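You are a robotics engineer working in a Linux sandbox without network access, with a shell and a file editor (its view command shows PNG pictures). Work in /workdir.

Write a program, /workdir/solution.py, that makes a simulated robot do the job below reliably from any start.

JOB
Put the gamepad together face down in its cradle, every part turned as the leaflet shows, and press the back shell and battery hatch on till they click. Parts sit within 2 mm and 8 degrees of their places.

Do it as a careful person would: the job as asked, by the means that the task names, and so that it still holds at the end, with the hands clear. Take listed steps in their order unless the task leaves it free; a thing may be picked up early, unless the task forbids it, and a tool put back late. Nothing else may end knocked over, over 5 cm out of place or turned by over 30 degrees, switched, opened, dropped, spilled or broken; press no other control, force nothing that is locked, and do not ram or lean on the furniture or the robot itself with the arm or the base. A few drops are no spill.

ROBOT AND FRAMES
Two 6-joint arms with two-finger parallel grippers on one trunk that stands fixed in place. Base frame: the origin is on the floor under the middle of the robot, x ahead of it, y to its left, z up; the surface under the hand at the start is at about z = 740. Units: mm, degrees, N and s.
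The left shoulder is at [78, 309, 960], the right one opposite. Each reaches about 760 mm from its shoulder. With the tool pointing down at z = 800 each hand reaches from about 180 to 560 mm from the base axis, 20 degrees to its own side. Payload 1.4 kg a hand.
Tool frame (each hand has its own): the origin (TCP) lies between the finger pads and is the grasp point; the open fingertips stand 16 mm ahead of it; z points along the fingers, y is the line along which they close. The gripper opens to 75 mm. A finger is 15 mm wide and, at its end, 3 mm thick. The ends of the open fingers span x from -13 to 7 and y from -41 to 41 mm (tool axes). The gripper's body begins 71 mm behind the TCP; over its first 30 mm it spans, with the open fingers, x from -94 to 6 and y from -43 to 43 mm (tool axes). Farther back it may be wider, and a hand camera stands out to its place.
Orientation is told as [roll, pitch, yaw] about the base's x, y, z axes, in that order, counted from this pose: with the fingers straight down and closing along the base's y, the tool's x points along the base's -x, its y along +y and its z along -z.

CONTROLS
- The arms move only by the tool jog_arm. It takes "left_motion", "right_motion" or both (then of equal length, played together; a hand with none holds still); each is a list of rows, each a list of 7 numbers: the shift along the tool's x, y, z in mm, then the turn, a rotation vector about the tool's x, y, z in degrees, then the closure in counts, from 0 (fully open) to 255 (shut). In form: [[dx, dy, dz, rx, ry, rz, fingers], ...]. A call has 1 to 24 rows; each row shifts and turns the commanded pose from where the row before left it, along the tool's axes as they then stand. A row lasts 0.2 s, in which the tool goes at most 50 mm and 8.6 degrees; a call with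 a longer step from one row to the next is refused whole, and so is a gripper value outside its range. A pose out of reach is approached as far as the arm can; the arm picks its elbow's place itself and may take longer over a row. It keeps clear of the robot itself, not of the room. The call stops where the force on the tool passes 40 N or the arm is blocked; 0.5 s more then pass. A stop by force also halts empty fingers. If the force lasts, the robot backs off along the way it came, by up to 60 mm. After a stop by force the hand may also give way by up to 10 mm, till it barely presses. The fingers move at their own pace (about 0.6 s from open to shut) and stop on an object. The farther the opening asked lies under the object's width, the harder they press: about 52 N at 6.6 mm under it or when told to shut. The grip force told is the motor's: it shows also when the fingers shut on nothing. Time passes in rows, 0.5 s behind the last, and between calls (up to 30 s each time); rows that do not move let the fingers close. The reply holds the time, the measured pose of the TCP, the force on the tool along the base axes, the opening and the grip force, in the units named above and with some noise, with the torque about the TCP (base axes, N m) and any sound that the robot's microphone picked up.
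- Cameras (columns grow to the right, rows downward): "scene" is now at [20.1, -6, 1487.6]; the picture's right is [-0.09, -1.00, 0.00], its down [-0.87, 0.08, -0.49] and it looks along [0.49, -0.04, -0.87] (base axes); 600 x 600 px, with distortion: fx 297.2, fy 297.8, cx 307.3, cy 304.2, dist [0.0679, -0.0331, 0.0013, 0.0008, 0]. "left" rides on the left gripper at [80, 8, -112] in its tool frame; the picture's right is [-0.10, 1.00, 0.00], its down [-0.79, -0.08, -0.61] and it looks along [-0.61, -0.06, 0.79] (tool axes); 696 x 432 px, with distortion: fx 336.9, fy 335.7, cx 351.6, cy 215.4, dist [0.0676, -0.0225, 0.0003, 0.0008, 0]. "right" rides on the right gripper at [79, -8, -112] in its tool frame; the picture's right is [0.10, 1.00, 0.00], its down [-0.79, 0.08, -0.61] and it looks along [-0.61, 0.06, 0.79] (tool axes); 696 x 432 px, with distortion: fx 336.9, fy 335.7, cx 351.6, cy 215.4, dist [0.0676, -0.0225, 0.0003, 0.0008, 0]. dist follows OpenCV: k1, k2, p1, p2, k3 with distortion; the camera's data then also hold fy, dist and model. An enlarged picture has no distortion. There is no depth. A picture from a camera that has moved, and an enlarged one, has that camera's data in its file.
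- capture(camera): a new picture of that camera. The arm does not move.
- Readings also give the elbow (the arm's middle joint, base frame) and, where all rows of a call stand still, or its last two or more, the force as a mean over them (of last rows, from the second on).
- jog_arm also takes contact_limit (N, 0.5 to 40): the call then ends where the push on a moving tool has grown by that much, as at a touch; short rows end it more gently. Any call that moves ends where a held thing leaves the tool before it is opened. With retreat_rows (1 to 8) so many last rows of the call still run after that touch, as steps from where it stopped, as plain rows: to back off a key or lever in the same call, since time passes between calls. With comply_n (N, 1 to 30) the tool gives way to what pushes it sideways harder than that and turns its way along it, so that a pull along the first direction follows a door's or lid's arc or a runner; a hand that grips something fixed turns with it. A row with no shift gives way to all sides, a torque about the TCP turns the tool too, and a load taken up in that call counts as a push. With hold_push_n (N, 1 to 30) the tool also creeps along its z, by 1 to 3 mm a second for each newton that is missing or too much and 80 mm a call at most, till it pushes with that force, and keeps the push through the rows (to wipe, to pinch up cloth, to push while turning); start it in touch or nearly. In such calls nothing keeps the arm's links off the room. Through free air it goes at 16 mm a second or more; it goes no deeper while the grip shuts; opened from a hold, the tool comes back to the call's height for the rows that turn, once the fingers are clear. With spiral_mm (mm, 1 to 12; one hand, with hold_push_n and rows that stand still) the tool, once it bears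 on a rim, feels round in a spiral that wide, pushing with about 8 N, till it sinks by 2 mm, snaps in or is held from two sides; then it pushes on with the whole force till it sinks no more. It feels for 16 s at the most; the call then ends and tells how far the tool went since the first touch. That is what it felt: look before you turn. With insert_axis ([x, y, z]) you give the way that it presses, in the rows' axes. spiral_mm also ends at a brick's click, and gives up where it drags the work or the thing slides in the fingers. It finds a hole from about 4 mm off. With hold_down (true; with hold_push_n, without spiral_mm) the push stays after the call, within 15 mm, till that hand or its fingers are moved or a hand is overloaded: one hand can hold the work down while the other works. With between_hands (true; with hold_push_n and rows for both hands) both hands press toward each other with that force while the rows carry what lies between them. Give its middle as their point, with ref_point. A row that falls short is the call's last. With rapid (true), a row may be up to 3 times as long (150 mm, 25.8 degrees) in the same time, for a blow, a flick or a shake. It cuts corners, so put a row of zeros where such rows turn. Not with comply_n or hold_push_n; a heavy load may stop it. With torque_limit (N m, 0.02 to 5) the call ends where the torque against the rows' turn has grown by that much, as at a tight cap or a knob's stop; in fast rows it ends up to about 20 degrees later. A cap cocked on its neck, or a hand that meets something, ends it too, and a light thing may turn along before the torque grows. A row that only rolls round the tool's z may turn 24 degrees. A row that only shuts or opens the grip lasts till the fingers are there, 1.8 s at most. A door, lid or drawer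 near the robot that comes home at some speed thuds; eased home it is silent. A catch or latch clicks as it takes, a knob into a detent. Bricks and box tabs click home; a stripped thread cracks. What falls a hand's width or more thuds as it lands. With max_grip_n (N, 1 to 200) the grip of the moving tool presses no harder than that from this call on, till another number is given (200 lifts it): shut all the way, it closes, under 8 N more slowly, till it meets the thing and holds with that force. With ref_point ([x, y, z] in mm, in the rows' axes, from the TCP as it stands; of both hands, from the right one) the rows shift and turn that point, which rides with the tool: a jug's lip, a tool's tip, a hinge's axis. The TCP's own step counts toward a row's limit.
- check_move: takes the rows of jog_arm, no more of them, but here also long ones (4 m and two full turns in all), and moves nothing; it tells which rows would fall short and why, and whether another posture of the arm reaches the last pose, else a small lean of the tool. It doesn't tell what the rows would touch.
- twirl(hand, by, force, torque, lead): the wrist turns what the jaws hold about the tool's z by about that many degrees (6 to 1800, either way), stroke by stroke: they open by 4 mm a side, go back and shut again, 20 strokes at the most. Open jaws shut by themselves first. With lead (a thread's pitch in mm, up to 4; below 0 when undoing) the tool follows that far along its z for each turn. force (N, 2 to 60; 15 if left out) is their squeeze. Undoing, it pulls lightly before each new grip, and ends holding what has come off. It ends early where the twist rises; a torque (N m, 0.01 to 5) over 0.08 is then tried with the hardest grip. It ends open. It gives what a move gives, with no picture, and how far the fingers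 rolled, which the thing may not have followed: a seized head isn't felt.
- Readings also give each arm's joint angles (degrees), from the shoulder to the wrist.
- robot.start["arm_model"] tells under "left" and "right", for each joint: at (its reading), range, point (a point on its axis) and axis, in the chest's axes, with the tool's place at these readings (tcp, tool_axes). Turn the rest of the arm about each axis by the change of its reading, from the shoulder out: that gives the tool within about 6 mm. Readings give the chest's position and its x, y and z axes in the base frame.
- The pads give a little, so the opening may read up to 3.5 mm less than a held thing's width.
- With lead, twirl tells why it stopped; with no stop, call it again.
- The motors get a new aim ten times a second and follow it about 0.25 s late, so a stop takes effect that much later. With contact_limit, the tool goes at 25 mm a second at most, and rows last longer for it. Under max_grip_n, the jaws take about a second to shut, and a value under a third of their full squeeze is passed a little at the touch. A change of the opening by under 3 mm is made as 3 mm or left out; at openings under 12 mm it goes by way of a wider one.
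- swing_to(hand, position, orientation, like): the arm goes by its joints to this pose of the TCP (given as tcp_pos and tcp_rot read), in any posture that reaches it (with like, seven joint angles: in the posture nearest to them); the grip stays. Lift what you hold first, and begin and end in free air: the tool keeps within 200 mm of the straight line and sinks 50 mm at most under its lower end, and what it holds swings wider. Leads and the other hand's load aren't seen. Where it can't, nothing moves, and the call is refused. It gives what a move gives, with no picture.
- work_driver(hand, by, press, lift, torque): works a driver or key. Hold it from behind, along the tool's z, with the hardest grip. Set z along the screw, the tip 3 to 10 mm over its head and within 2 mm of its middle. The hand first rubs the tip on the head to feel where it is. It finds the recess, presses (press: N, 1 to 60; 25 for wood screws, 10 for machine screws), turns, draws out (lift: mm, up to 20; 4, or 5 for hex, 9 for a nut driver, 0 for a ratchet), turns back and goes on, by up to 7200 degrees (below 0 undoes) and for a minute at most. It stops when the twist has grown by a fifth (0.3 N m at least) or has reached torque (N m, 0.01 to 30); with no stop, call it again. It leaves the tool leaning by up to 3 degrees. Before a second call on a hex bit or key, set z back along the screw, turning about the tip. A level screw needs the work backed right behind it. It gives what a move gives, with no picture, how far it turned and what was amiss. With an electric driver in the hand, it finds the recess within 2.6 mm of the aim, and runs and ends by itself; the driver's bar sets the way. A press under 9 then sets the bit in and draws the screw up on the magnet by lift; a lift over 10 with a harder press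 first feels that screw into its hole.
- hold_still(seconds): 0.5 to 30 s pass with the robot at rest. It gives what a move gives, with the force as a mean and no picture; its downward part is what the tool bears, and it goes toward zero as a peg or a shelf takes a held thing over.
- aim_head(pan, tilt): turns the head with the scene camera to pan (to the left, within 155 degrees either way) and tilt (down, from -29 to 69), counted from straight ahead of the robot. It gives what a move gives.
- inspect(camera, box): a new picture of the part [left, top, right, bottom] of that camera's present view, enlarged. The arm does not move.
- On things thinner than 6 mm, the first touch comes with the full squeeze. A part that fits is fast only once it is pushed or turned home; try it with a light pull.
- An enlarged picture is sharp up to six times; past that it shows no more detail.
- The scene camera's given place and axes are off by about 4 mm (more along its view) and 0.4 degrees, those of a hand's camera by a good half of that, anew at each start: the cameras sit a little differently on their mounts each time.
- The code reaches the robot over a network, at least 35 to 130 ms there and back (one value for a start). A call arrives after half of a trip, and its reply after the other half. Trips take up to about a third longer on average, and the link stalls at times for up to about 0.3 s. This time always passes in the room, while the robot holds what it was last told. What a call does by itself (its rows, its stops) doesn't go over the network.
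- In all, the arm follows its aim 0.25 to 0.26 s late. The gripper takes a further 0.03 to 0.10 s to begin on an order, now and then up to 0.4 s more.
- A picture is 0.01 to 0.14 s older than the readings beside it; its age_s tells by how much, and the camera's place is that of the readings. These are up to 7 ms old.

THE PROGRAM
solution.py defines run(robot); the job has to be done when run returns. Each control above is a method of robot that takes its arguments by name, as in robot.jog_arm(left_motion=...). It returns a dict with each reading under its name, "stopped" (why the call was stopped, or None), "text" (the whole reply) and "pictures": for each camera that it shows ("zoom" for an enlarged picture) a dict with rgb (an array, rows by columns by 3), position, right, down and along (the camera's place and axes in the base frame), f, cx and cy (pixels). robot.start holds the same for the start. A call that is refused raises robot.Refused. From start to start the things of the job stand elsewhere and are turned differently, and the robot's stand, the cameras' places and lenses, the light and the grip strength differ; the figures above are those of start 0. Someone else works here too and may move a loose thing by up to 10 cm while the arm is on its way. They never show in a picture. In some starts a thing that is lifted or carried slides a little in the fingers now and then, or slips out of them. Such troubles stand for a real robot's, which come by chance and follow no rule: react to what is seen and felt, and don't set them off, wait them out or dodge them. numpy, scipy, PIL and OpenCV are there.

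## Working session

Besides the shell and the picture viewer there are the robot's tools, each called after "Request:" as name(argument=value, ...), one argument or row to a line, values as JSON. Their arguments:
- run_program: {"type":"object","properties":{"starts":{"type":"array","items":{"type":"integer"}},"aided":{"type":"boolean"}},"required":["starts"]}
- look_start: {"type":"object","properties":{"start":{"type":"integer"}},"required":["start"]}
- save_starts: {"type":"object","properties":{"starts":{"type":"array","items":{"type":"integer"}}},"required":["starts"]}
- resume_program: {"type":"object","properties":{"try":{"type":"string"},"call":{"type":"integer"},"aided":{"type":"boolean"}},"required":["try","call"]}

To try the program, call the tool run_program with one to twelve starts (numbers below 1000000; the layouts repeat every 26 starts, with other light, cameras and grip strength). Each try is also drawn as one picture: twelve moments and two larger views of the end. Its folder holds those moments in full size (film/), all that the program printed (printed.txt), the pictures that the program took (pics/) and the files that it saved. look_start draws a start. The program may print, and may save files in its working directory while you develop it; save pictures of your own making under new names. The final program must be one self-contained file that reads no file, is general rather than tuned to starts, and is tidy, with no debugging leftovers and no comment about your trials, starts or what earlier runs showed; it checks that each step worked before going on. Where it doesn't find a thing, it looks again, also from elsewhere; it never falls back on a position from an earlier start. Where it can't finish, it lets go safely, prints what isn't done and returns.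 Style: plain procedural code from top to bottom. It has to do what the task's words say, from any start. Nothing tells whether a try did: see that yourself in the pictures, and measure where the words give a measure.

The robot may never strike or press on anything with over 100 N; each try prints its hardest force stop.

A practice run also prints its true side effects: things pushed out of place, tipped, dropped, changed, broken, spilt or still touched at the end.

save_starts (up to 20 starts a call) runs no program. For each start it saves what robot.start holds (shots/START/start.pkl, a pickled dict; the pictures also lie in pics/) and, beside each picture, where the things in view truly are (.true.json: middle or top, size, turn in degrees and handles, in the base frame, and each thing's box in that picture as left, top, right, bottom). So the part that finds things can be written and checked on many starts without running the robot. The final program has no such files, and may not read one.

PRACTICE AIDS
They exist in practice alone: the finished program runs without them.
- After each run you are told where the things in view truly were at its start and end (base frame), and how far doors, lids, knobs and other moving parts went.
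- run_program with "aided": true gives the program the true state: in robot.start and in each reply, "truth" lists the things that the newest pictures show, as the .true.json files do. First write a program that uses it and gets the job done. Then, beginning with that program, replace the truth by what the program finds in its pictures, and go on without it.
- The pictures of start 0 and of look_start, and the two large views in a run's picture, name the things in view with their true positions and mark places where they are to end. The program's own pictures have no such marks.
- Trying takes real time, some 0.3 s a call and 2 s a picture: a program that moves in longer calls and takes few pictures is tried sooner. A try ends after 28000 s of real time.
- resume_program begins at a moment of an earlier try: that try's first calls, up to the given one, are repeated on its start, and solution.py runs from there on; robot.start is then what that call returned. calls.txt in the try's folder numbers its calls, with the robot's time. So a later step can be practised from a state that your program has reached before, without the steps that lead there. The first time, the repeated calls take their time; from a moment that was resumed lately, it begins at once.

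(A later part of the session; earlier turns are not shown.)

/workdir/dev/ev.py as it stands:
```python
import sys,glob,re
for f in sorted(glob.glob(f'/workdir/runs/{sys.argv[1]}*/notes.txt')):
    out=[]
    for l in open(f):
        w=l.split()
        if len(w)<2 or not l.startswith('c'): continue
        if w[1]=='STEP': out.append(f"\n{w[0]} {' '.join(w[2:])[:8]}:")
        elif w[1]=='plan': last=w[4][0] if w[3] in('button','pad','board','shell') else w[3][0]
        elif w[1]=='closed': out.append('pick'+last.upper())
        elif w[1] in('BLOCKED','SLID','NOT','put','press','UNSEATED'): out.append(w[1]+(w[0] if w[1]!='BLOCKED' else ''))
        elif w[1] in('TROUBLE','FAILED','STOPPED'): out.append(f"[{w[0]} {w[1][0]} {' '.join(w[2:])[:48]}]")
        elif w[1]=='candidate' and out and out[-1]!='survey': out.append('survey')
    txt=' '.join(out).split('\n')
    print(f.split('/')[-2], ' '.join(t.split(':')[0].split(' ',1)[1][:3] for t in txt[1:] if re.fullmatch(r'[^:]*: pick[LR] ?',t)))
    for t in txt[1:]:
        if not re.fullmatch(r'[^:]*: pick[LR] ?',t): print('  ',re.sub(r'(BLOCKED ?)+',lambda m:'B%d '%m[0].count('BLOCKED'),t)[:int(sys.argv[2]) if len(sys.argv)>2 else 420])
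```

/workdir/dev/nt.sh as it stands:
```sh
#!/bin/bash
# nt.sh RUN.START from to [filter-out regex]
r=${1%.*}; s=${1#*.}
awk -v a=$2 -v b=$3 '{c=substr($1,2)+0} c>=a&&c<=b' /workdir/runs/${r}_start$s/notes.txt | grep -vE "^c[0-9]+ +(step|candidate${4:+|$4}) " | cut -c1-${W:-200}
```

View /workdir/runs/035_start5/film.png

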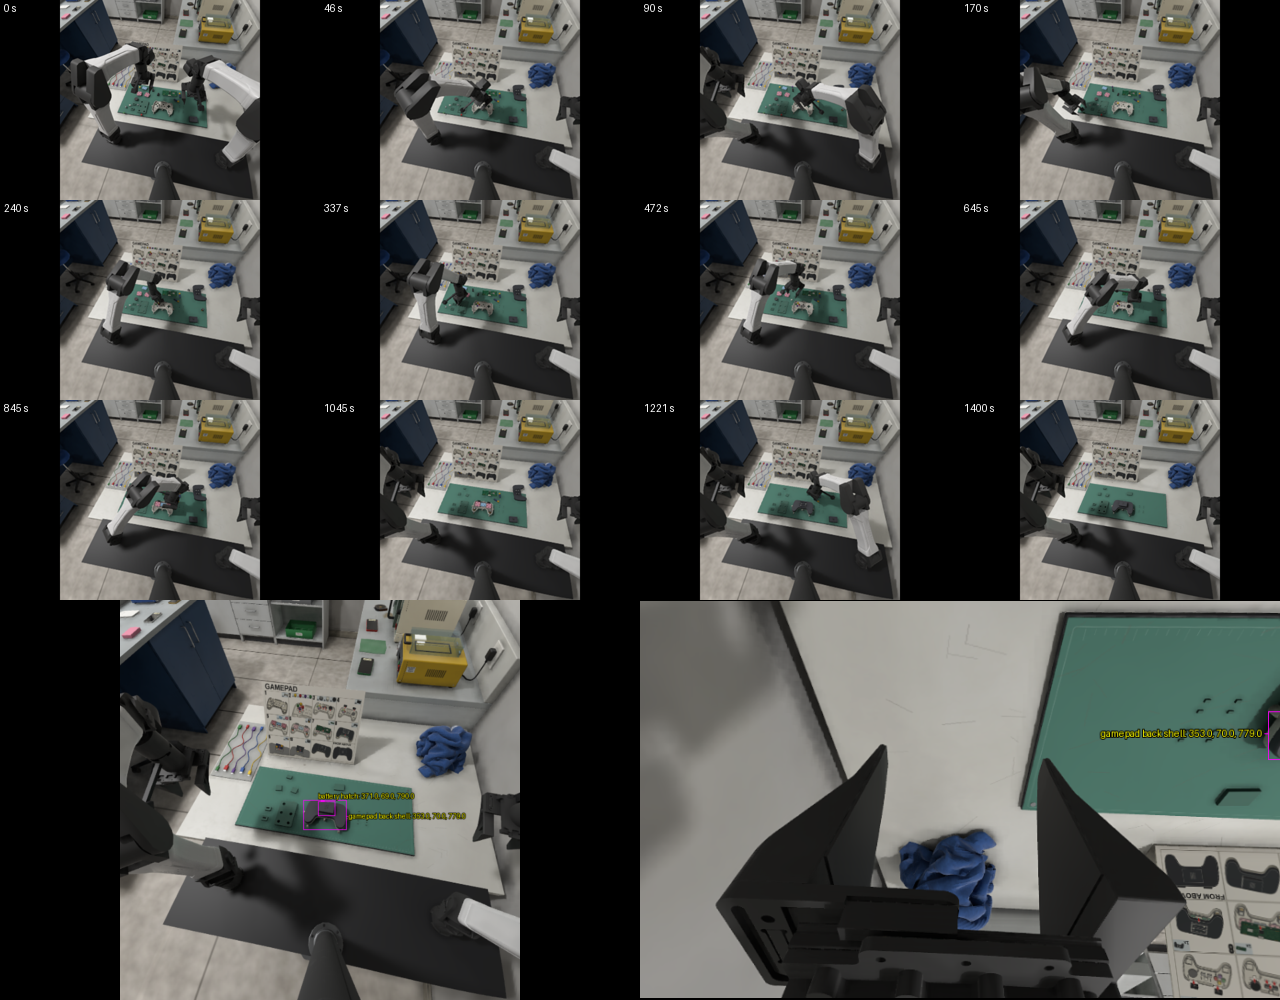

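Request:
run_program(
  starts=[13,14,15,16,17,18,19,20,21,22,23,24],
)

```text
start 13: the program ran to its end; ended at 1735 s after 1035 calls; force stops 0; side effects: none; picture: runs/036_start13/film.png
truly, at the start (base frame, mm): pad button middle [315.0, 23.0, 757.0], turned -47.0 degrees; pad button middle [578.0, -17.0, 757.0], turned 177.0 degrees; home button middle [582.0, 54.0, 757.0], turned 72.0 degrees; pad button middle [484.0, -11.0, 757.0], turned 177.0 degrees; menu button middle [311.0, -27.0, 757.0], turned 97.0 degrees; large contact pad middle [500.0, 145.0, 759.0], turned -82.0 degrees; shoulder button middle [489.0, -123.0, 756.0], turned 51.0 degrees; rumble motor middle [391.0, -391.0, 758.0], turned -162.0 degrees; menu button middle [449.0, 100.0, 757.0], turned 160.0 degrees; large contact pad middle [500.0, 75.0, 759.0], turned -102.0 degrees; shoulder button middle [424.0, 202.0, 756.0], turned -165.0 degrees; rumble motor middle [433.0, -422.0, 758.0], turned -51.0 degrees; direction pad middle [591.0, 207.0, 757.0], turned 48.0 degrees; small contact pad middle [565.0, 115.0, 759.0], turned -98.0 degrees; gamepad circuit board middle [550.0, -115.0, 760.0], turned -86.0 degrees; penlight cell middle [354.0, -279.0, 757.0], turned 117.0 degrees
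truly, at the end (base frame, mm): pad button middle [409.0, -34.0, 759.0], turned 36.0 degrees; home button middle [432.0, -79.0, 759.0], turned 79.0 degrees; pad button middle [435.0, -34.0, 759.0], turned -173.0 degrees; large contact pad middle [422.0, -125.0, 768.0], turned 1.0 degrees; menu button middle [417.0, -90.0, 759.0], turned 90.0 degrees; large contact pad middle [422.0, -34.0, 768.0], turned -90.0 degrees; shoulder button middle [453.0, -120.0, 765.0], turned -80.0 degrees; small contact pad middle [425.0, -79.0, 768.0], turned -90.0 degrees; gamepad circuit board middle [419.0, -80.0, 774.0], turned -90.0 degrees; gamepad back shell middle [403.0, -80.0, 779.0], turned -89.0 degrees; battery hatch middle [421.0, -79.0, 790.0], turned -89.0 degrees; green small plug middle [552.0, 453.0, 749.0], turned 90.0 degrees; purple small plug middle [553.0, 377.0, 749.0], turned 90.0 degrees; red flat plug middle [562.0, 415.0, 749.0], turned 90.0 degrees; gamepad front shell middle [403.0, -80.0, 767.0], turned -90.0 degrees; blue flat plug middle [564.0, 339.0, 749.0], turned 90.0 degrees
real 2945 cpu 154

start 14: the program ran to its end; ended at 583 s after 350 calls; force stops 0; side effects: none; picture: runs/036_start14/film.png
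truly, at the start (base frame, mm): pad button middle [246.0, 75.0, 747.0], turned -106.0 degrees; pad button middle [226.0, 217.0, 747.0], turned -118.0 degrees; home button middle [356.0, 197.0, 757.0], turned -160.0 degrees; pad button middle [444.0, -34.0, 757.0], turned -108.0 degrees; menu button middle [566.0, 93.0, 747.0], turned -163.0 degrees; large contact pad middle [450.0, 145.0, 759.0], turned -82.0 degrees; shoulder button middle [392.0, 34.0, 756.0], turned 14.0 degrees; rumble motor middle [370.0, -417.0, 758.0], turned 111.0 degrees; menu button middle [538.0, 162.0, 757.0], turned 142.0 degrees; large contact pad middle [450.0, 75.0, 759.0], turned -102.0 degrees; shoulder button middle [432.0, -141.0, 756.0], turned 165.0 degrees; rumble motor middle [289.0, -220.0, 758.0], turned 45.0 degrees; direction pad middle [508.0, -4.0, 757.0], turned 76.0 degrees; small contact pad middle [515.0, 115.0, 759.0], turned -98.0 degrees; gamepad circuit board middle [500.0, -115.0, 760.0], turned -86.0 degrees; penlight cell middle [354.0, -264.0, 759.0], turned -62.0 degrees
truly, at the end (base frame, mm): pad button middle [372.0, -21.0, 759.0], turned 101.0 degrees; pad button middle [431.0, 9.0, 757.0], turned 29.0 degrees; home button middle [356.0, 197.0, 757.0], turned -159.0 degrees; pad button middle [385.0, -34.0, 759.0], turned -26.0 degrees; menu button middle [566.0, 93.0, 747.0], turned -163.0 degrees; large contact pad middle [450.0, 145.0, 759.0], turned -82.0 degrees; shoulder button middle [392.0, 34.0, 756.0], turned 14.0 degrees; rumble motor middle [370.0, -417.0, 758.0], turned 111.0 degrees; large contact pad middle [450.0, 75.0, 759.0], turned -102.0 degrees; shoulder button middle [432.0, -141.0, 756.0], turned 165.0 degrees; rumble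 motor middle [289.0, -221.0, 758.0], turned 45.0 degrees; direction pad middle [508.0, -4.0, 757.0], turned 76.0 degrees; small contact pad middle [515.0, 115.0, 759.0], turned -98.0 degrees; gamepad circuit board middle [500.0, -115.0, 760.0], turned -86.0 degrees; penlight cell middle [354.0, -265.0, 759.0], turned -63.0 degrees; penlight cell middle [392.0, -230.0, 758.0], turned 90.0 degrees
Stopped: the red button could not be fitted. Not fitted: red button, purple button, menu button, menu button, white button, direction pad, shoulder button, shoulder button, large pad, large pad, small pad, motor, motor, circuit board, back shell, cell, cell, hatch.
real 823 cpu 47

start 15: the program ran to its end; ended at 1597 s after 945 calls; force stops 0; side effects: none; picture: runs/036_start15/film.png
truly, at the start (base frame, mm): pad button middle [367.0, 99.0, 757.0], turned -60.0 degrees; pad button middle [428.0, 415.0, 757.0], turned 80.0 degrees; home button middle [576.0, 413.0, 757.0], turned 78.0 degrees; pad button middle [455.0, 413.0, 757.0], turned -175.0 degrees; menu button middle [399.0, 401.0, 757.0], turned 55.0 degrees; large contact pad middle [550.0, 345.0, 759.0], turned -82.0 degrees; shoulder button middle [493.0, 339.0, 756.0], turned 1.0 degrees; rumble motor middle [523.0, -117.0, 758.0], turned 103.0 degrees; menu button middle [506.0, 293.0, 757.0], turned -69.0 degrees; large contact pad middle [550.0, 275.0, 759.0], turned -102.0 degrees; shoulder button middle [541.0, 64.0, 756.0], turned 28.0 degrees; rumble motor middle [411.0, -160.0, 758.0], turned 104.0 degrees; direction pad middle [498.0, 411.0, 757.0], turned 151.0 degrees; small contact pad middle [615.0, 315.0, 759.0], turned -98.0 degrees; gamepad circuit board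 middle [600.0, 85.0, 760.0], turned -86.0 degrees; penlight cell middle [546.0, 217.0, 757.0], turned 151.0 degrees
truly, at the end (base frame, mm): pad button middle [473.0, 180.0, 759.0], turned -26.0 degrees; pad button middle [459.0, 167.0, 759.0], turned 120.0 degrees; home button middle [481.0, 121.0, 759.0], turned 47.0 degrees; pad button middle [485.0, 167.0, 759.0], turned 49.0 degrees; menu button middle [467.0, 109.0, 759.0], turned -88.0 degrees; large contact pad middle [474.0, 75.0, 768.0], turned -90.0 degrees; shoulder button middle [503.0, 162.0, 765.0], turned -92.0 degrees; direction pad middle [473.0, 75.0, 759.0], turned 90.0 degrees; gamepad circuit board middle [469.0, 121.0, 774.0], turned -89.0 degrees; gamepad back shell middle [453.0, 120.0, 779.0], turned -90.0 degrees; battery hatch middle [471.0, 121.0, 790.0], turned -90.0 degrees; yellow small plug middle [606.0, 501.0, 749.0], turned 90.0 degrees
real 2421 cpu 153

start 16: the program ran to its end; ended at 1619 s after 970 calls; force stops 0; side effects: none; picture: runs/036_start16/film.png
truly, at the start (base frame, mm): pad button middle [323.0, 171.0, 747.0], turned 5.0 degrees; pad button middle [360.0, 280.0, 757.0], turned -48.0 degrees; home button middle [546.0, 97.0, 757.0], turned -24.0 degrees; pad button middle [539.0, 365.0, 757.0], turned 19.0 degrees; menu button middle [405.0, 176.0, 757.0], turned -148.0 degrees; large contact pad middle [550.0, 295.0, 759.0], turned -82.0 degrees; shoulder button middle [438.0, 285.0, 756.0], turned 174.0 degrees; rumble motor middle [376.0, 34.0, 758.0], turned -168.0 degrees; menu button middle [446.0, 175.0, 757.0], turned -150.0 degrees; large contact pad middle [550.0, 225.0, 759.0], turned -102.0 degrees; shoulder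 button middle [581.0, 164.0, 756.0], turned -67.0 degrees; rumble motor middle [379.0, -43.0, 758.0], turned -163.0 degrees; direction pad middle [496.0, 282.0, 757.0], turned 8.0 degrees; small contact pad middle [615.0, 265.0, 759.0], turned -98.0 degrees; gamepad circuit board middle [600.0, 35.0, 760.0], turned -86.0 degrees; penlight cell middle [450.0, -80.0, 758.0], turned -90.0 degrees
truly, at the end (base frame, mm): pad button middle [471.0, 130.0, 759.0], turned 85.0 degrees; pad button middle [473.0, 104.0, 759.0], turned 0.0 degrees; home button middle [481.0, 71.0, 759.0], turned -18.0 degrees; menu button middle [467.0, 60.0, 759.0], turned 92.0 degrees; shoulder button middle [503.0, 30.0, 765.0], turned -90.0 degrees; menu button middle [466.0, 82.0, 759.0], turned -89.0 degrees; large contact pad middle [472.0, 117.0, 768.0], turned -89.0 degrees; shoulder button middle [502.0, 112.0, 765.0], turned -90.0 degrees; direction pad middle [473.0, 25.0, 759.0], turned -90.0 degrees; gamepad circuit board middle [469.0, 71.0, 774.0], turned -89.0 degrees; gamepad back shell middle [453.0, 71.0, 779.0], turned -89.0 degrees; battery hatch middle [471.0, 71.0, 790.0], turned -89.0 degrees; yellow small plug middle [606.0, 451.0, 749.0], turned 90.0 degrees; purple small plug middle [603.0, 527.0, 749.0], turned 90.0 degrees; blue flat plug middle [613.0, 489.0, 749.0], turned 90.0 degrees
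real 2440 cpu 183

start 17: the program ran to its end; ended at 1416 s after 863 calls; force stops 0; side effects: none; picture: runs/036_start17/film.png
truly, at the start (base frame, mm): pad button middle [261.0, 48.0, 757.0], turned -136.0 degrees; pad button middle [296.0, 347.0, 757.0], turned -59.0 degrees; pad button middle [436.0, 90.0, 757.0], turned -163.0 degrees; home button middle [354.0, 279.0, 757.0], turned -81.0 degrees; pad button middle [534.0, 176.0, 757.0], turned 167.0 degrees; menu button middle [279.0, 121.0, 757.0], turned -141.0 degrees; large contact pad middle [450.0, 295.0, 759.0], turned -82.0 degrees; shoulder button middle [536.0, 360.0, 756.0], turned 75.0 degrees; rumble motor middle [328.0, -256.0, 758.0], turned 31.0 degrees; menu button middle [450.0, 366.0, 757.0], turned 166.0 degrees; large contact pad middle [450.0, 225.0, 759.0], turned -102.0 degrees; shoulder button middle [492.0, 133.0, 756.0], turned 122.0 degrees; rumble motor middle [581.0, 25.0, 748.0], turned -81.0 degrees; direction pad middle [347.0, 339.0, 757.0], turned 129.0 degrees; small contact pad middle [515.0, 265.0, 759.0], turned -98.0 degrees; gamepad circuit board middle [500.0, 35.0, 760.0], turned -86.0 degrees
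truly, at the end (base frame, mm): pad button middle [373.0, 102.0, 759.0], turned -15.0 degrees; pad button middle [361.0, 115.0, 759.0], turned -174.0 degrees; home button middle [382.0, 69.0, 759.0], turned -41.0 degrees; menu button middle [367.0, 81.0, 759.0], turned 89.0 degrees; large contact pad middle [372.0, 23.0, 768.0], turned -91.0 degrees; shoulder button middle [403.0, 28.0, 765.0], turned -90.0 degrees; menu button middle [367.0, 59.0, 759.0], turned 89.0 degrees; large contact pad middle [373.0, 115.0, 768.0], turned 178.0 degrees; shoulder button middle [403.0, 109.0, 765.0], turned -91.0 degrees; rumble motor middle [327.0, 133.0, 767.0], turned -91.0 degrees; direction pad middle [372.0, 23.0, 759.0], turned -1.0 degrees; gamepad circuit board middle [369.0, 69.0, 774.0], turned -91.0 degrees; gamepad back shell middle [353.0, 69.0, 779.0], turned -91.0 degrees; battery hatch middle [371.0, 69.0, 790.0], turned -91.0 degrees; yellow small plug middle [506.0, 451.0, 749.0], turned 90.0 degrees; blue flat plug middle [514.0, 489.0, 749.0], turned 90.0 degrees
real 2159 cpu 130

start 18: the program ran to its end; ended at 2093 s after 1284 calls; force stops 0; side effects: none; picture: runs/036_start18/film.png
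truly, at the start (base frame, mm): pad button middle [363.0, 95.0, 757.0], turned 16.0 degrees; pad button middle [496.0, 140.0, 758.0], turned -26.0 degrees; pad button middle [441.0, 177.0, 757.0], turned 5.0 degrees; large contact pad middle [550.0, 195.0, 759.0], turned -82.0 degrees; shoulder button middle [545.0, -75.0, 756.0], turned 4.0 degrees; rumble motor middle [383.0, -338.0, 758.0], turned 142.0 degrees; menu button middle [583.0, 47.0, 757.0], turned -162.0 degrees; large contact pad middle [550.0, 125.0, 759.0], turned -102.0 degrees; shoulder button middle [624.0, 248.0, 756.0], turned -146.0 degrees; rumble motor middle [471.0, -288.0, 758.0], turned -58.0 degrees; direction pad middle [438.0, 237.0, 758.0], turned -151.0 degrees; small contact pad middle [615.0, 165.0, 759.0], turned -98.0 degrees; gamepad circuit board middle [600.0, -65.0, 760.0], turned -86.0 degrees; penlight cell middle [450.0, -180.0, 758.0], turned -90.0 degrees; penlight cell middle [492.0, -180.0, 758.0], turned 90.0 degrees; gamepad back shell middle [609.0, -342.0, 760.0], turned -110.0 degrees
truly, at the end (base frame, mm): pad button middle [472.0, 30.0, 759.0], turned -63.0 degrees; pad button middle [460.0, 17.0, 759.0], turned -111.0 degrees; pad button middle [485.0, 17.0, 759.0], turned 146.0 degrees; shoulder button middle [502.0, 12.0, 765.0], turned -89.0 degrees; menu button middle [467.0, -18.0, 759.0], turned -89.0 degrees; large contact pad middle [473.0, 17.0, 768.0], turned -89.0 degrees; shoulder button middle [503.0, -70.0, 765.0], turned -90.0 degrees; direction pad middle [474.0, -75.0, 759.0], turned -89.0 degrees; gamepad circuit board middle [469.0, -29.0, 774.0], turned -89.0 degrees; gamepad back shell middle [453.0, -29.0, 779.0], turned -89.0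 degrees; battery hatch middle [471.0, -29.0, 790.0], turned 91.0 degrees; purple small plug middle [603.0, 427.0, 749.0], turned 90.0 degrees; green small plug middle [602.0, 503.0, 749.0], turned 90.0 degrees; red flat plug middle [612.0, 465.0, 749.0], turned 90.0 degrees
real 3859 cpu 202

start 19: the program ran to its end; ended at 1671 s after 1031 calls; force stops 0; side effects: none; picture: runs/036_start19/film.png
truly, at the start (base frame, mm): pad button middle [316.0, 75.0, 757.0], turned -51.0 degrees; pad button middle [373.0, 205.0, 757.0], turned -77.0 degrees; pad button middle [494.0, -195.0, 757.0], turned 30.0 degrees; home button middle [490.0, -228.0, 757.0], turned 10.0 degrees; pad button middle [544.0, 203.0, 757.0], turned -15.0 degrees; menu button middle [311.0, -68.0, 757.0], turned 152.0 degrees; large contact pad middle [500.0, 145.0, 759.0], turned -82.0 degrees; shoulder button middle [436.0, 31.0, 756.0], turned -53.0 degrees; rumble motor middle [333.0, -310.0, 758.0], turned 63.0 degrees; menu button middle [401.0, 215.0, 757.0], turned 42.0 degrees; large contact pad middle [500.0, 75.0, 759.0], turned -102.0 degrees; shoulder button middle [509.0, 192.0, 756.0], turned -18.0 degrees; rumble motor middle [364.0, -394.0, 758.0], turned 132.0 degrees; direction pad middle [419.0, 138.0, 757.0], turned 97.0 degrees; small contact pad middle [565.0, 115.0, 759.0], turned -98.0 degrees; gamepad circuit board middle [550.0, -115.0, 760.0], turned -86.0 degrees
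truly, at the end (base frame, mm): pad button middle [423.0, -21.0, 759.0], turned -69.0 degrees; pad button middle [423.0, -47.0, 759.0], turned -9.0 degrees; large contact pad middle [422.0, -126.0, 768.0], turned 0.0 degrees; shoulder button middle [453.0, -39.0, 765.0], turned -90.0 degrees; menu button middle [416.0, -91.0, 759.0], turned -91.0 degrees; large contact pad middle [423.0, -35.0, 768.0], turned -90.0 degrees; direction pad middle [422.0, -126.0, 759.0], turned 90.0 degrees; gamepad circuit board middle [419.0, -80.0, 774.0], turned -90.0 degrees; gamepad back shell middle [403.0, -80.0, 779.0], turned -90.0 degrees; battery hatch middle [421.0, -80.0, 790.0], turned -90.0 degrees; green small plug middle [552.0, 453.0, 749.0], turned 90.0 degrees; purple small plug middle [553.0, 377.0, 749.0], turned 90.0 degrees; gamepad front shell middle [403.0, -80.0, 767.0], turned -90.0 degrees; red flat plug middle [562.0, 415.0, 749.0], turned 90.0 degrees; blue flat plug middle [564.0, 339.0, 749.0], turned 90.0 degrees; yellow small plug middle [556.0, 301.0, 749.0], turned 90.0 degrees
real 2718 cpu 141

start 20: the program ran to its end; ended at 1301 s after 783 calls; force stops 0; side effects: none; picture: runs/036_start20/film.png
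truly, at the start (base frame, mm): pad button middle [619.0, 245.0, 747.0], turned -152.0 degrees; pad button middle [297.0, 78.0, 746.0], turned 78.0 degrees; pad button middle [526.0, 122.0, 757.0], turned 127.0 degrees; home button middle [582.0, 75.0, 757.0], turned 161.0 degrees; pad button middle [489.0, 73.0, 757.0], turned -12.0 degrees; large contact pad middle [500.0, 245.0, 759.0], turned -82.0 degrees; shoulder button middle [481.0, 1.0, 756.0], turned -51.0 degrees; rumble motor middle [327.0, -150.0, 758.0], turned -7.0 degrees; menu button middle [553.0, 84.0, 757.0], turned -122.0 degrees; large contact pad middle [500.0, 175.0, 759.0], turned -102.0 degrees; shoulder button middle [568.0, 276.0, 756.0], turned 112.0 degrees; rumble motor middle [395.0, -305.0, 758.0], turned -13.0 degrees; direction pad middle [427.0, 315.0, 757.0], turned -104.0 degrees; small contact pad middle [565.0, 215.0, 759.0], turned -98.0 degrees; gamepad circuit board middle [550.0, -15.0, 760.0], turned -86.0 degrees; penlight cell middle [400.0, -130.0, 758.0], turned -90.0 degrees
truly, at the end (base frame, mm): pad button middle [423.0, 52.0, 759.0], turned -6.0 degrees; pad button middle [410.0, 66.0, 759.0], turned -52.0 degrees; home button middle [431.0, 19.0, 759.0], turned 159.0 degrees; pad button middle [435.0, 66.0, 759.0], turned -19.0 degrees; shoulder button middle [453.0, 61.0, 765.0], turned -90.0 degrees; menu button middle [417.0, 31.0, 759.0], turned -90.0 degrees; large contact pad middle [423.0, 66.0, 768.0], turned 0.0 degrees; gamepad circuit board middle [418.0, 19.0, 774.0], turned -91.0 degrees; gamepad back shell middle [403.0, 19.0, 779.0], turned -90.0 degrees; battery hatch middle [421.0, 19.0, 790.0], turned -90.0 degrees; purple small plug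 middle [553.0, 477.0, 749.0], turned 90.0 degrees; yellow small plug middle [556.0, 401.0, 749.0], turned 90.0 degrees; blue flat plug middle [564.0, 439.0, 749.0], turned 90.0 degrees; red flat plug middle [562.0, 515.0, 749.0], turned 90.0 degrees; green small plug middle [552.0, 553.0, 749.0], turned 90.0 degrees
real 2083 cpu 129

start 21: the program ran to its end; ended at 1766 s after 1014 calls; force stops 0; side effects: none; picture: runs/036_start21/film.png
truly, at the start (base frame, mm): pad button middle [247.0, 153.0, 747.0], turned 151.0 degrees; pad button middle [301.0, 281.0, 756.0], turned 174.0 degrees; pad button middle [491.0, 142.0, 757.0], turned 75.0 degrees; home button middle [434.0, 62.0, 757.0], turned 29.0 degrees; pad button middle [355.0, -49.0, 756.0], turned 10.0 degrees; menu button middle [567.0, 257.0, 747.0], turned -178.0 degrees; large contact pad middle [450.0, 295.0, 759.0], turned -82.0 degrees; shoulder button middle [542.0, 211.0, 756.0], turned 18.0 degrees; rumble motor middle [572.0, 16.0, 749.0], turned 126.0 degrees; menu button middle [427.0, 147.0, 757.0], turned 91.0 degrees; large contact pad middle [450.0, 225.0, 759.0], turned -102.0 degrees; shoulder button middle [513.0, 322.0, 756.0], turned -13.0 degrees; rumble motor middle [574.0, -41.0, 749.0], turned 150.0 degrees; direction pad middle [353.0, 340.0, 757.0], turned 30.0 degrees; small contact pad middle [515.0, 265.0, 759.0], turned -98.0 degrees; gamepad circuit board middle [500.0, 35.0, 760.0], turned -86.0 degrees
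truly, at the end (base frame, mm): pad button middle [373.0, 129.0, 759.0], turned 135.0 degrees; pad button middle [373.0, 102.0, 759.0], turned 16.0 degrees; pad button middle [360.0, 116.0, 759.0], turned 61.0 degrees; home button middle [381.0, 70.0, 759.0], turned 37.0 degrees; rumble motor middle [326.0, 133.0, 767.0], turned -90.0 degrees; menu button middle [366.0, 81.0, 759.0], turned 90.0 degrees; large contact pad middle [373.0, 116.0, 768.0], turned 0.0 degrees; shoulder button middle [402.0, 29.0, 765.0], turned -89.0 degrees; rumble motor middle [326.0, 7.0, 767.0], turned -91.0 degrees; direction pad middle [372.0, 24.0, 759.0], turned -90.0 degrees; gamepad circuit board middle [368.0, 69.0, 774.0], turned -90.0 degrees; gamepad back shell middle [352.0, 70.0, 779.0], turned -90.0 degrees; battery hatch middle [370.0, 70.0, 790.0], turned 90.0 degrees; yellow small plug middle [506.0, 451.0, 749.0], turned 90.0 degrees; purple small plug middle [503.0, 527.0, 749.0], turned 90.0 degrees; blue flat plug middle [514.0, 489.0, 749.0], turned 90.0 degrees
real 2559 cpu 173

start 22: the program ran to its end; ended at 1751 s after 1054 calls; force stops 0; side effects: none; picture: runs/036_start22/film.png
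truly, at the start (base frame, mm): pad button middle [361.0, 281.0, 756.0], turned -171.0 degrees; pad button middle [371.0, 340.0, 757.0], turned -63.0 degrees; pad button middle [549.0, 366.0, 757.0], turned 56.0 degrees; home button middle [412.0, 189.0, 758.0], turned -51.0 degrees; pad button middle [508.0, 163.0, 757.0], turned 99.0 degrees; menu button middle [313.0, 171.0, 757.0], turned -64.0 degrees; large contact pad middle [500.0, 295.0, 759.0], turned -82.0 degrees; shoulder button middle [499.0, 132.0, 756.0], turned -24.0 degrees; rumble motor middle [424.0, -261.0, 758.0], turned 112.0 degrees; menu button middle [454.0, 362.0, 757.0], turned -15.0 degrees; large contact pad middle [500.0, 225.0, 759.0], turned -102.0 degrees; shoulder button middle [578.0, 319.0, 756.0], turned 54.0 degrees; rumble motor middle [354.0, -260.0, 758.0], turned 152.0 degrees; direction pad middle [407.0, 282.0, 757.0], turned 75.0 degrees; small contact pad middle [565.0, 265.0, 759.0], turned -98.0 degrees; gamepad circuit board middle [550.0, 35.0, 760.0], turned -86.0 degrees
truly, at the end (base frame, mm): pad button middle [422.0, 130.0, 759.0], turned 13.0 degrees; pad button middle [422.0, 104.0, 759.0], turned -24.0 degrees; pad button middle [409.0, 116.0, 759.0], turned 4.0 degrees; home button middle [432.0, 70.0, 759.0], turned 33.0 degrees; pad button middle [435.0, 116.0, 759.0], turned 88.0 degrees; menu button middle [417.0, 81.0, 759.0], turned -89.0 degrees; shoulder button middle [453.0, 112.0, 765.0], turned -92.0 degrees; menu button middle [417.0, 59.0, 759.0], turned 91.0 degrees; large contact pad middle [422.0, 117.0, 768.0], turned -180.0 degrees; shoulder button middle [454.0, 30.0, 765.0], turned -89.0 degrees; direction pad middle [424.0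, 24.0, 759.0], turned 91.0 degrees; gamepad circuit board middle [419.0, 71.0, 774.0], turned -89.0 degrees; penlight cell middle [429.0, 70.0, 788.0], turned -89.0 degrees; gamepad back shell middle [403.0, 70.0, 779.0], turned -89.0 degrees; battery hatch middle [421.0, 70.0, 790.0], turned 91.0 degrees; yellow small plug middle [556.0, 451.0, 749.0], turned 90.0 degrees
real 2774 cpu 144

start 23: the program ran to its end; ended at 640 s after 391 calls; force stops 0; side effects: gp shell is still touched; gp shell does not stay where it was left; picture: runs/036_start23/film.png
truly, at the start (base frame, mm): pad button middle [414.0, 361.0, 757.0], turned 100.0 degrees; pad button middle [651.0, 220.0, 757.0], turned -33.0 degrees; pad button middle [526.0, 2.0, 757.0], turned -177.0 degrees; home button middle [628.0, 352.0, 757.0], turned 164.0 degrees; menu button middle [370.0, 222.0, 754.0], turned -89.0 degrees; large contact pad middle [550.0, 295.0, 759.0], turned -82.0 degrees; rumble motor middle [460.0, -262.0, 758.0], turned -26.0 degrees; menu button middle [639.0, 136.0, 757.0], turned -176.0 degrees; large contact pad middle [550.0, 225.0, 759.0], turned -102.0 degrees; shoulder button middle [548.0, -91.0, 756.0], turned -128.0 degrees; rumble motor middle [397.0, -114.0, 758.0], turned -105.0 degrees; direction pad middle [493.0, 305.0, 757.0], turned -75.0 degrees; small contact pad middle [615.0, 265.0, 759.0], turned -98.0 degrees; gamepad circuit board middle [600.0, 35.0, 760.0], turned -86.0 degrees; penlight cell middle [542.0, 143.0, 757.0], turned 126.0 degrees; penlight cell middle [604.0, -87.0, 757.0], turned 121.0 degrees
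truly, at the end (base frame, mm): pad button middle [227.0, 413.0, 969.0], turned -139.0 degrees; pad button middle [520.0, 317.0, 757.0], turned 82.0 degrees; pad button middle [526.0, 2.0, 757.0], turned -177.0 degrees; home button middle [628.0, 352.0, 757.0], turned 164.0 degrees; pad button middle [228.0, 431.0, 969.0], turned 2.0 degrees; menu button middle [370.0, 222.0, 754.0], turned -89.0 degrees; large contact pad middle [550.0, 295.0, 759.0], turned -82.0 degrees; shoulder button middle [444.0, 354.0, 756.0], turned -65.0 degrees; rumble motor middle [460.0, -262.0, 758.0], turned -26.0 degrees; menu button middle [640.0, 128.0, 754.0], turned -176.0 degrees; large contact pad middle [550.0, 225.0, 759.0], turned -102.0 degrees; shoulder button middle [548.0, -91.0, 756.0], turned -128.0 degrees; rumble motor middle [397.0, -114.0, 758.0], turned -105.0 degrees; direction pad middle [493.0, 305.0, 757.0], turned -75.0 degrees; small contact pad middle [615.0, 265.0, 759.0], turned -98.0 degrees; gamepad circuit board middle [600.0, 35.0, 760.0], turned -86.0 degrees
Stopped: the red button could not be fitted. Not fitted: red button, purple button, menu button, menu button, white button, direction pad, shoulder button, shoulder button, large pad, large pad, small pad, motor, motor, circuit board, back shell, cell, cell, hatch.
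real 1097 cpu 105

start 24: the program ran to its end; ended at 1608 s after 917 calls; force stops 0; side effects: none; picture: runs/036_start24/film.png
truly, at the start (base frame, mm): pad button middle [406.0, 74.0, 757.0], turned -26.0 degrees; pad button middle [382.0, -46.0, 746.0], turned -118.0 degrees; pad button middle [597.0, 1.0, 757.0], turned 13.0 degrees; home button middle [557.0, 77.0, 757.0], turned -11.0 degrees; pad button middle [487.0, 74.0, 757.0], turned 78.0 degrees; menu button middle [425.0, 236.0, 757.0], turned -85.0 degrees; large contact pad middle [600.0, 195.0, 759.0], turned -82.0 degrees; shoulder button middle [527.0, 187.0, 756.0], turned 10.0 degrees; rumble motor middle [533.0, -350.0, 758.0], turned 151.0 degrees; menu button middle [638.0, 243.0, 757.0], turned -15.0 degrees; large contact pad middle [600.0, 125.0, 759.0], turned -102.0 degrees; shoulder button middle [657.0, 44.0, 756.0], turned 55.0 degrees; rumble motor middle [519.0, -291.0, 758.0], turned 33.0 degrees; direction pad middle [491.0, 261.0, 757.0], turned -27.0 degrees; small contact pad middle [665.0, 165.0, 759.0], turned -98.0 degrees; gamepad circuit board middle [650.0, -65.0, 760.0], turned -86.0 degrees
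truly, at the end (base frame, mm): pad button middle [524.0, 28.0, 759.0], turned 18.0 degrees; pad button middle [524.0, 2.0, 759.0], turned 2.0 degrees; pad button middle [511.0, 16.0, 759.0], turned 150.0 degrees; home button middle [532.0, -31.0, 759.0], turned -25.0 degrees; pad button middle [536.0, 15.0, 759.0], turned -143.0 degrees; menu button middle [517.0, -19.0, 759.0], turned -91.0 degrees; large contact pad middle [522.0, -77.0, 768.0], turned -91.0 degrees; shoulder button middle [553.0, -72.0, 765.0], turned 90.0 degrees; rumble motor middle [533.0, -350.0, 758.0], turned 151.0 degrees; menu button middle [517.0, -41.0, 759.0], turned 89.0 degrees; large contact pad middle [524.0, 15.0, 768.0], turned -89.0 degrees; shoulder button middle [554.0, 9.0, 765.0], turned -95.0 degrees; rumble motor middle [519.0, -291.0, 758.0], turned 33.0 degrees; direction pad middle [522.0, -77.0, 759.0], turned -91.0 degrees; small contact pad middle [442.0, -182.0, 752.0], turned -120.0 degrees; gamepad circuit board middle [650.0, -65.0, 760.0], turned -86.0 degrees
Stopped: the small pad could not be fitted. Not fitted: small pad, motor, motor, circuit board, back shell, cell, cell, hatch.
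real 2270 cpu 155
```

```bash
cd /workdir/dev; python3 ev.py 036 260
```

```text
036_start13 gre pur men men whi sho lar mot mot cir cel cel
   c60 yellow b: pickR B5 
   c203 red butt: survey pickR 
   c388 directio: pickL B1 
   c474 shoulder: pickL NOTc490 putc490 pickR 
   c555 large pa: pickL B1 
   c640 small pa: pickL B3 
   c819 back she: pickR pressc856 NOTc865 pickR pressc902 
   c985 hatch: pickR pressc1024
036_start14 yel gre
   c126 red butt: [c130 S None ["left hand out of reach, approached as far] [c130 T the arm was stopped] [c141 S None ["left hand out of reach, approached as far] [c141 T the arm was stopped] [c149 S None ["left hand out of reach, approached as far] [c149 T the a
036_start15 yel gre pur men men whi dir sho sho lar mot cir cel
   c126 red butt: pickL NOTc143 putc143 pickL 
   c472 large pa: pickL SLIDc489 
   c510 small pa: pickL NOTc523 putc523 pickL 
   c563 motor: pickR NOTc578 putc578 pickL 
   c694 back she: pickR NOTc712 putc712 pickL NOTc735 putc735 pickL B1 pressc783 
   c825 cell: pickR NOTc840 putc840 pickL 
   c882 hatch: pickR NOTc897 putc897 pickL pressc933
036_start16 yel red pur men whi dir sho sho lar lar mot mot
   c99 green bu: [c106 T the green button is not where it was] survey pickR NOTc143 putc143 pickR NOTc170 putc170 pickL B1 
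   c322 menu but: [c324 T no grasp reaches the menu button] survey pickL 
   c593 small pa: pickL NOTc609 putc609 pickL 
   c721 circuit : pickL SLIDc739 
   c761 back she: pickR pressc794 
   c805 cell: pickR NOTc821 putc821 pickL 
   c859 cell: pickR NOTc873 putc873 pickL B1 
   c922 hatch: pickR pressc958
036_start17 yel gre red pur men men whi dir sho lar lar sma mot cir cel
   c354 shoulder: pickL B1 
   c528 motor: pickL NOTc544 putc544 pickL B1 
   c673 back she: pickR pressc710 
   c720 cell: pickR NOTc738 putc738 pickL 
   c816 hatch: pickR pressc850
036_start18 yel gre pur dir lar lar mot mot cel
   c120 red butt: pickL NOTc142 putc142 pickR 
   c215 menu but: pickL NOTc228 putc228 pickR NOTc251 putc251 pickR B6 NOTc341 putc341 pickR NOTc363 putc363 pickL NOTc389 putc389 pickR 
   c434 menu but: pickL NOTc452 putc452 pickR 
   c489 white bu: pickL B3 
   c592 shoulder: pickR B3 
   c673 shoulder: pickL NOTc688 putc688 pickR 
   c813 small pa: pickL NOTc827 putc827 pickR 
   c936 circuit : pickR NOTc969 pickR 
   c1007 back she: pickR B5 pressc1132 
   c1177 cell: pickR NOTc1193 putc1193 pickR 
   c1232 hatch: pickR B1 pressc1272
036_start19 gre red men men whi dir sho lar lar mot mot cir cel cel
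   c61 yellow b: pickL SLIDc76 B1 
   c179 purple b: pickR B1 
   c403 shoulder: pickL NOTc421 putc421 pickR 
   c552 small pa: pickL NOTc567 putc567 pickR B3 
   c776 back she: pickR pressc808 NOTc820 [c839 T the fingers met something on their way to the ba] [c857 T the fingers met something on their way to the ba] pickL pressc898 
   c985 hatch: pickR pressc1021
036_start20 yel gre pur men whi sho sho lar lar sma mot mot cir cel cel
   c117 red butt: pickR NOTc136 putc136 pickL 
   c229 menu but: pickL B1 
   c307 directio: pickL B3 
   c638 back she: pickR pressc673 
   c742 hatch: pickR pressc771
036_start21 yel pur men whi dir sho sho lar sma cir
   c92 green bu: pickL B4 
   c172 red butt: pickL NOTc189 putc189 pickL 
   c294 menu but: pickL B3 
   c543 large pa: pickL SLIDc557 
   c606 motor: pickL NOTc630 putc630 pickL NOTc651 putc651 pickL 
   c693 motor: pickL NOTc708 putc708 pickL NOTc731 putc731 pickL 
   c810 back she: pickR pressc848 
   c857 cell: pickR NOTc877 putc877 pickL 
   c914 cell: pickR NOTc928 putc928 pickR 
   c965 hatch: pickR pressc1000
036_start22 yel red pur men whi sho lar mot mot cir cel cel
   c96 green bu: pickL NOTc114 putc114 pickL 
   c251 menu but: pickL B6 NOTc360 putc360 pickL B1 
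   c447 directio: pickL B1 
   c524 shoulder: pickL B4 
   c638 large pa: pickL B1 
   c711 small pa: pickL B1 
   c876 back she: pickR pressc919 
   c1007 hatch: pickR pressc1039
036_start23 yel gre
   c121 red butt: pickL SLIDc144 NOTc144 putc144 pickL SLIDc169 B1 NOTc206 survey
036_start24 yel gre whi lar lar
   c125 red butt: pickR NOTc143 putc143 pickR 
   c183 purple b: pickR NOTc204 putc204 pickR 
   c250 menu but: pickL B1 
   c295 menu but: pickL NOTc310 putc310 pickR 
   c390 directio: pickL NOTc405 putc405 pickR B1 
   c463 shoulder: pickL NOTc482 putc482 pickR 
   c534 shoulder: pickL NOTc550 putc550 pickR NOTc599 pickR NOTc620 putc620 pickR 
   c747 small pa: pickL NOTc763 putc763 pickR B1 NOTc828 pickR [c847 T the fingers did not close on the small pad] [c853 T no grasp reaches the small pad] pickR NOTc868 putc868 [c877 T no grasp reaches the small pad] [c882 T no grasp reaches the small pad] [c887 
```

View /workdir/runs/036_start23/film.png

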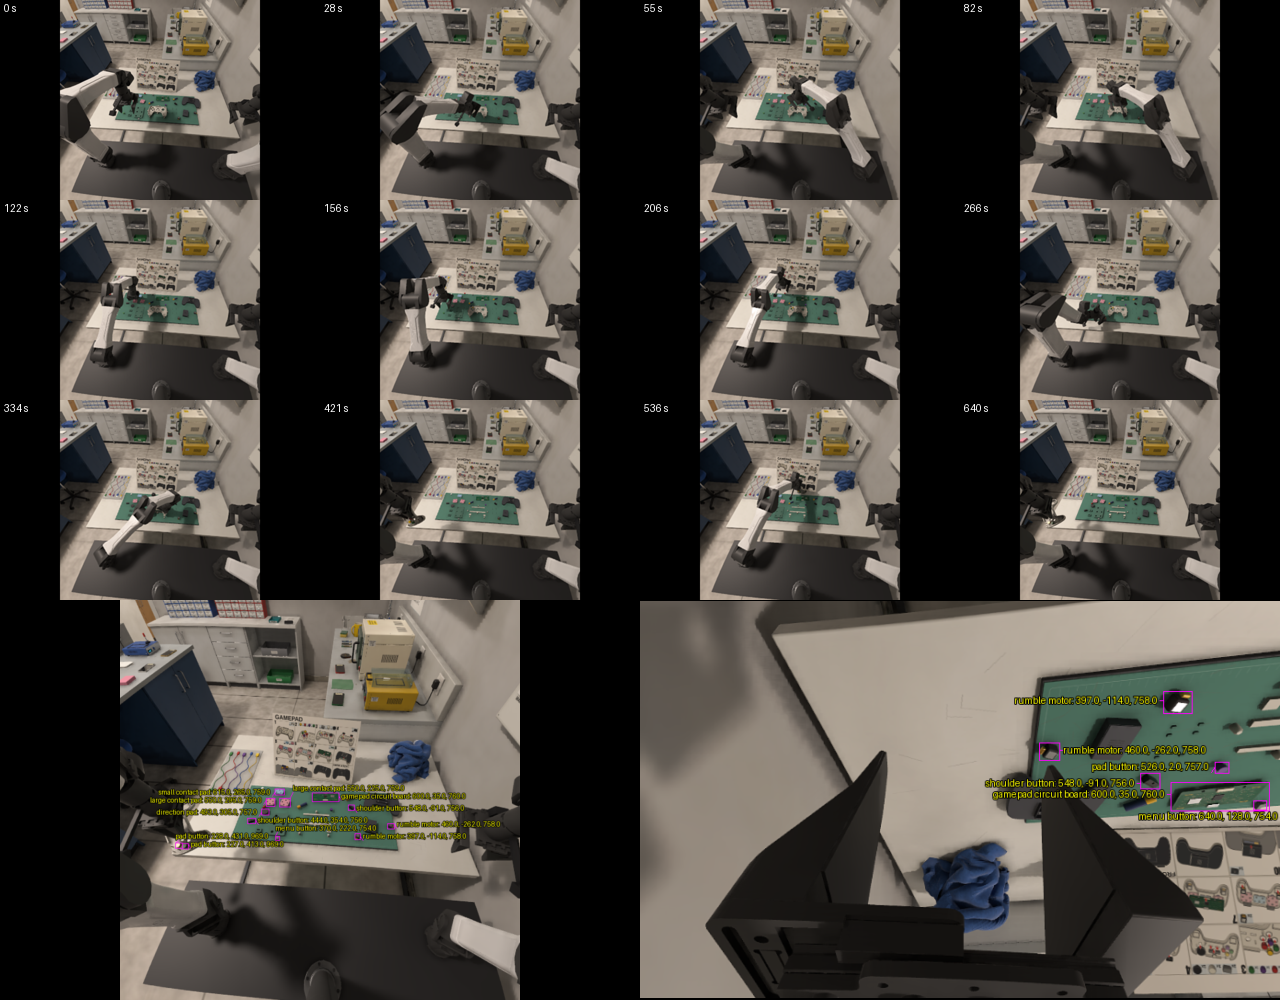

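```bash
cd /workdir/dev; W=210 ./nt.sh 036.23 121 215 'step|flat|base'
```

```text
c121 SEAT green button #50 score=0.72 off=[0.41 -0 0 0.02 0.01 -0.02] free=0.72 free_off=[0.38 -0 -0.01 0.17 0.72 11.2]
c121 SEATED
c121 STEP red button
c123 examine red button #51 score=0.67 off=[-0.43 -1.12 -0.02 0.21 0.03 3.66] T=[656.82 223.3 757.05 -0 0.01 14.55] up=[-0 -0 1]
c123 plan red button left True cost=10.73 pick=6.65 lift=2.38 width=13.20 q=[-7.42 72.05 40.1 41.37 93.33 6.59] lean=[-24.99 -0]
c126 examine red button #52 score=0.57 off=[2.32 -0.48 0 0 -0.01 5.16] T=[659.14 222.82 757.06 -0 -0 19.72] up=[0 -0 1]
c126 plan red button left True cost=12.36 pick=8.65 lift=2.50 width=13.20 q=[-18.43 75.59 40.33 52.46 67.05 113.15] lean=[25 0]
c130 examine red button #53 score=0.75 off=[-0.45 -1.81 -0.2 -0.74 6.02 -0.59] T=[658.68 221.01 756.86 0.3 6.08 19.1] up=[-0.1 0.02 0.99]
c130 plan red button left False cost=16.06 pick=8.88 lift=0.00 width=13.20 q=[-20.23 79.5 35.12 55.52 60.41 113.35] lean=[30.43 -4.09]
c141 before closing #54 off=[0.89 -0.59 -0.61 0.98 0.32 -0.24] gap=24.90
c142 closed 13.50 13.20 force=13.00
c144 held #55 score=0.30 off=[2.28 -0.77 0.85 -0.05 -0.01 -0.03] free=0.52 slid=[2.98 -1.79 2.18 0.64 7.86 0.62]
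c144 SLID
c144 NOT DONE
c144 put down cost=6.81 pose=[383.79 170.49 757.05 0 0 30] lift=0.30 tilt=0
c146 held #56 score=0.54 off=[-0.02 0.01 0.07 0.04 0.19 0.02] free=0.55 slid=[-0.26 -0.02 0.53 0.36 0.75 -0.15]
c146   sink 13.31
c147   sink 2.72
c148   sink 0.55
c154 examine red button #57 score=0.62 off=[-4.22 4.45 -1.39 60.06 -98.52 -135.24] T=[381.53 173.42 756.5 28.65 -98.18 -116.86] up=[-0 0.99 0.17]
c154 plan red button left True cost=10.71 pick=7.00 lift=2.50 width=13.20 q=[-6.79 26.09 155.35 -45.7 129.12 34.32] lean=[-55.08 0.04]
c157 examine red button #58 score=0.43 off=[2.88 -2.84 -0.03 15.38 -23.81 -4.96] T=[384.4 170.57 756.47 58.06 -97.87 -135.77] up=[-0.47 0.86 0.18]
c157 plan red button left True cost=10.25 pick=6.54 lift=2.50 width=13.20 q=[-7.09 26.33 154.03 -44.27 129.22 33.24] lean=[-54.89 -1.16]
c163 before closing #59 off=[0.05 0.28 -0.49 0.05 0.06 0.06] gap=27.00
c164 closed 12.00 13.20 force=13.90
c166 held #60 score=0.48 off=[0.03 -0.41 0.28 0.15 -1.55 0.03] free=0.56 slid=[0.59 -0.21 -1.18 0.33 -5.57 0.12]
c166 insert red button cost=4.59 lift=4.31 q=[-40.65 67.76 56.18 66.03 66.48 61.88] slant=5.38
c169 held #61 score=0.26 off=[2.01 -0.51 0.87 0.08 0.32 -0.01] free=0.68 slid=[2.28 -0.25 0.58 0.35 -8.26 0.19]
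c169 SLID
c169 observed [2.43 0.4 21.93 -6.69 1.93 -0.5]
c171 held #62 score=0.67 off=[-0.01 0 0.04 0.04 0.1 0.02] free=0.67 slid=[0.47 0.01 -0.07 0.32 3.83 0.19]
c171 observed [-1.51 0.16 6.78 -0.2 -0.03 -0.1]
c174 held #63 score=0.57 off=[0.08 0.01 -0.08 0.04 0.31 0.03] free=0.58 slid=[1.2 0.14 0.22 0.24 7.23 0.22]
c174 observed [0.05 0.24 7.45 0.28 0.24 -1.19]
c178 dipped [-0.76 0.53 5.51 0.3 -0.04 -0.43]
c178   sink 1.21
c179   sink 1.10
c180   sink 0.90
c182 held #64 score=0.65 off=[0.04 0.01 -0.04 0.05 0.23 0.04] free=0.67 slid=[0.47 0.09 -0.27 -0.04 2.8 0.1]
c182 observed [-0.35 0.43 6.08 0.18 -0.11 -0.45]
c182 BLOCKED
c185 held #65 score=0.60 off=[0.04 0.01 -0.06 0.04 0.14 0.02] free=0.62 slid=[-0.42 -0.09 1.51 -0.04 2.3 -0.11]
c185 observed [-0.58 1.05 7.79 -0.1 -0.04 0.04]
c191 held #66 score=0.62 off=[0.03 0.02 -0.06 0.01 0.01 0.01] free=0.62 slid=[0.32 0.07 -0.47 0.01 0.67 0.03]
c191 observed [0.18 1.3 5.12 -0.58 -0.82 0.28]
c197 dipped [-0.58 1.17 5.85 -0.68 -1.06 0.99]
c197   sink 1.54
c198   sink -0.15
c199 held #67 score=0.60 off=[0.03 0.03 -0.03 -0.02 0.12 -0.01] free=0.63 slid=[1.09 0.15 0.36 0.12 7.05 0.06]
c199 observed [-0.18 1.32 5.01 -0.57 -1.23 0.58]
c203 SEAT red button #68 score=0.32 off=[1.44 1.21 0 -0.04 0.03 -0.03] free=0.33 free_off=[2 1.3 3.96 3.55 -3.34 -4.03]
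c206 SEAT red button #69 score=0.09 off=[-5.08 -5 0.01 0.05 -0.08 0.02] free=0.12 free_off=[-5.74 -4.23 4.2 -3.93 6.8 2.74]
c206 NOT DONE
c209   tumbled score=0.12 other=0.13
c209 examine red button #70 score=0.12 off=[7.52 3.53 3.54 0.07 -5.93 -136.98] T=[478.64 106.96 766.83 3.31 -3.92 1.09] up=[0.07 0.06 1]
c212   tumbled score=0.09 other=0.09
c212 examine red button #71 score=0.09 off=[4.22 7.5 3.54 54.93 170.27 0.3] T=[475.34 110.92 766.83 -172.49 -9.55 2.42] up=[-0.02 -0.13 -0.99]
```

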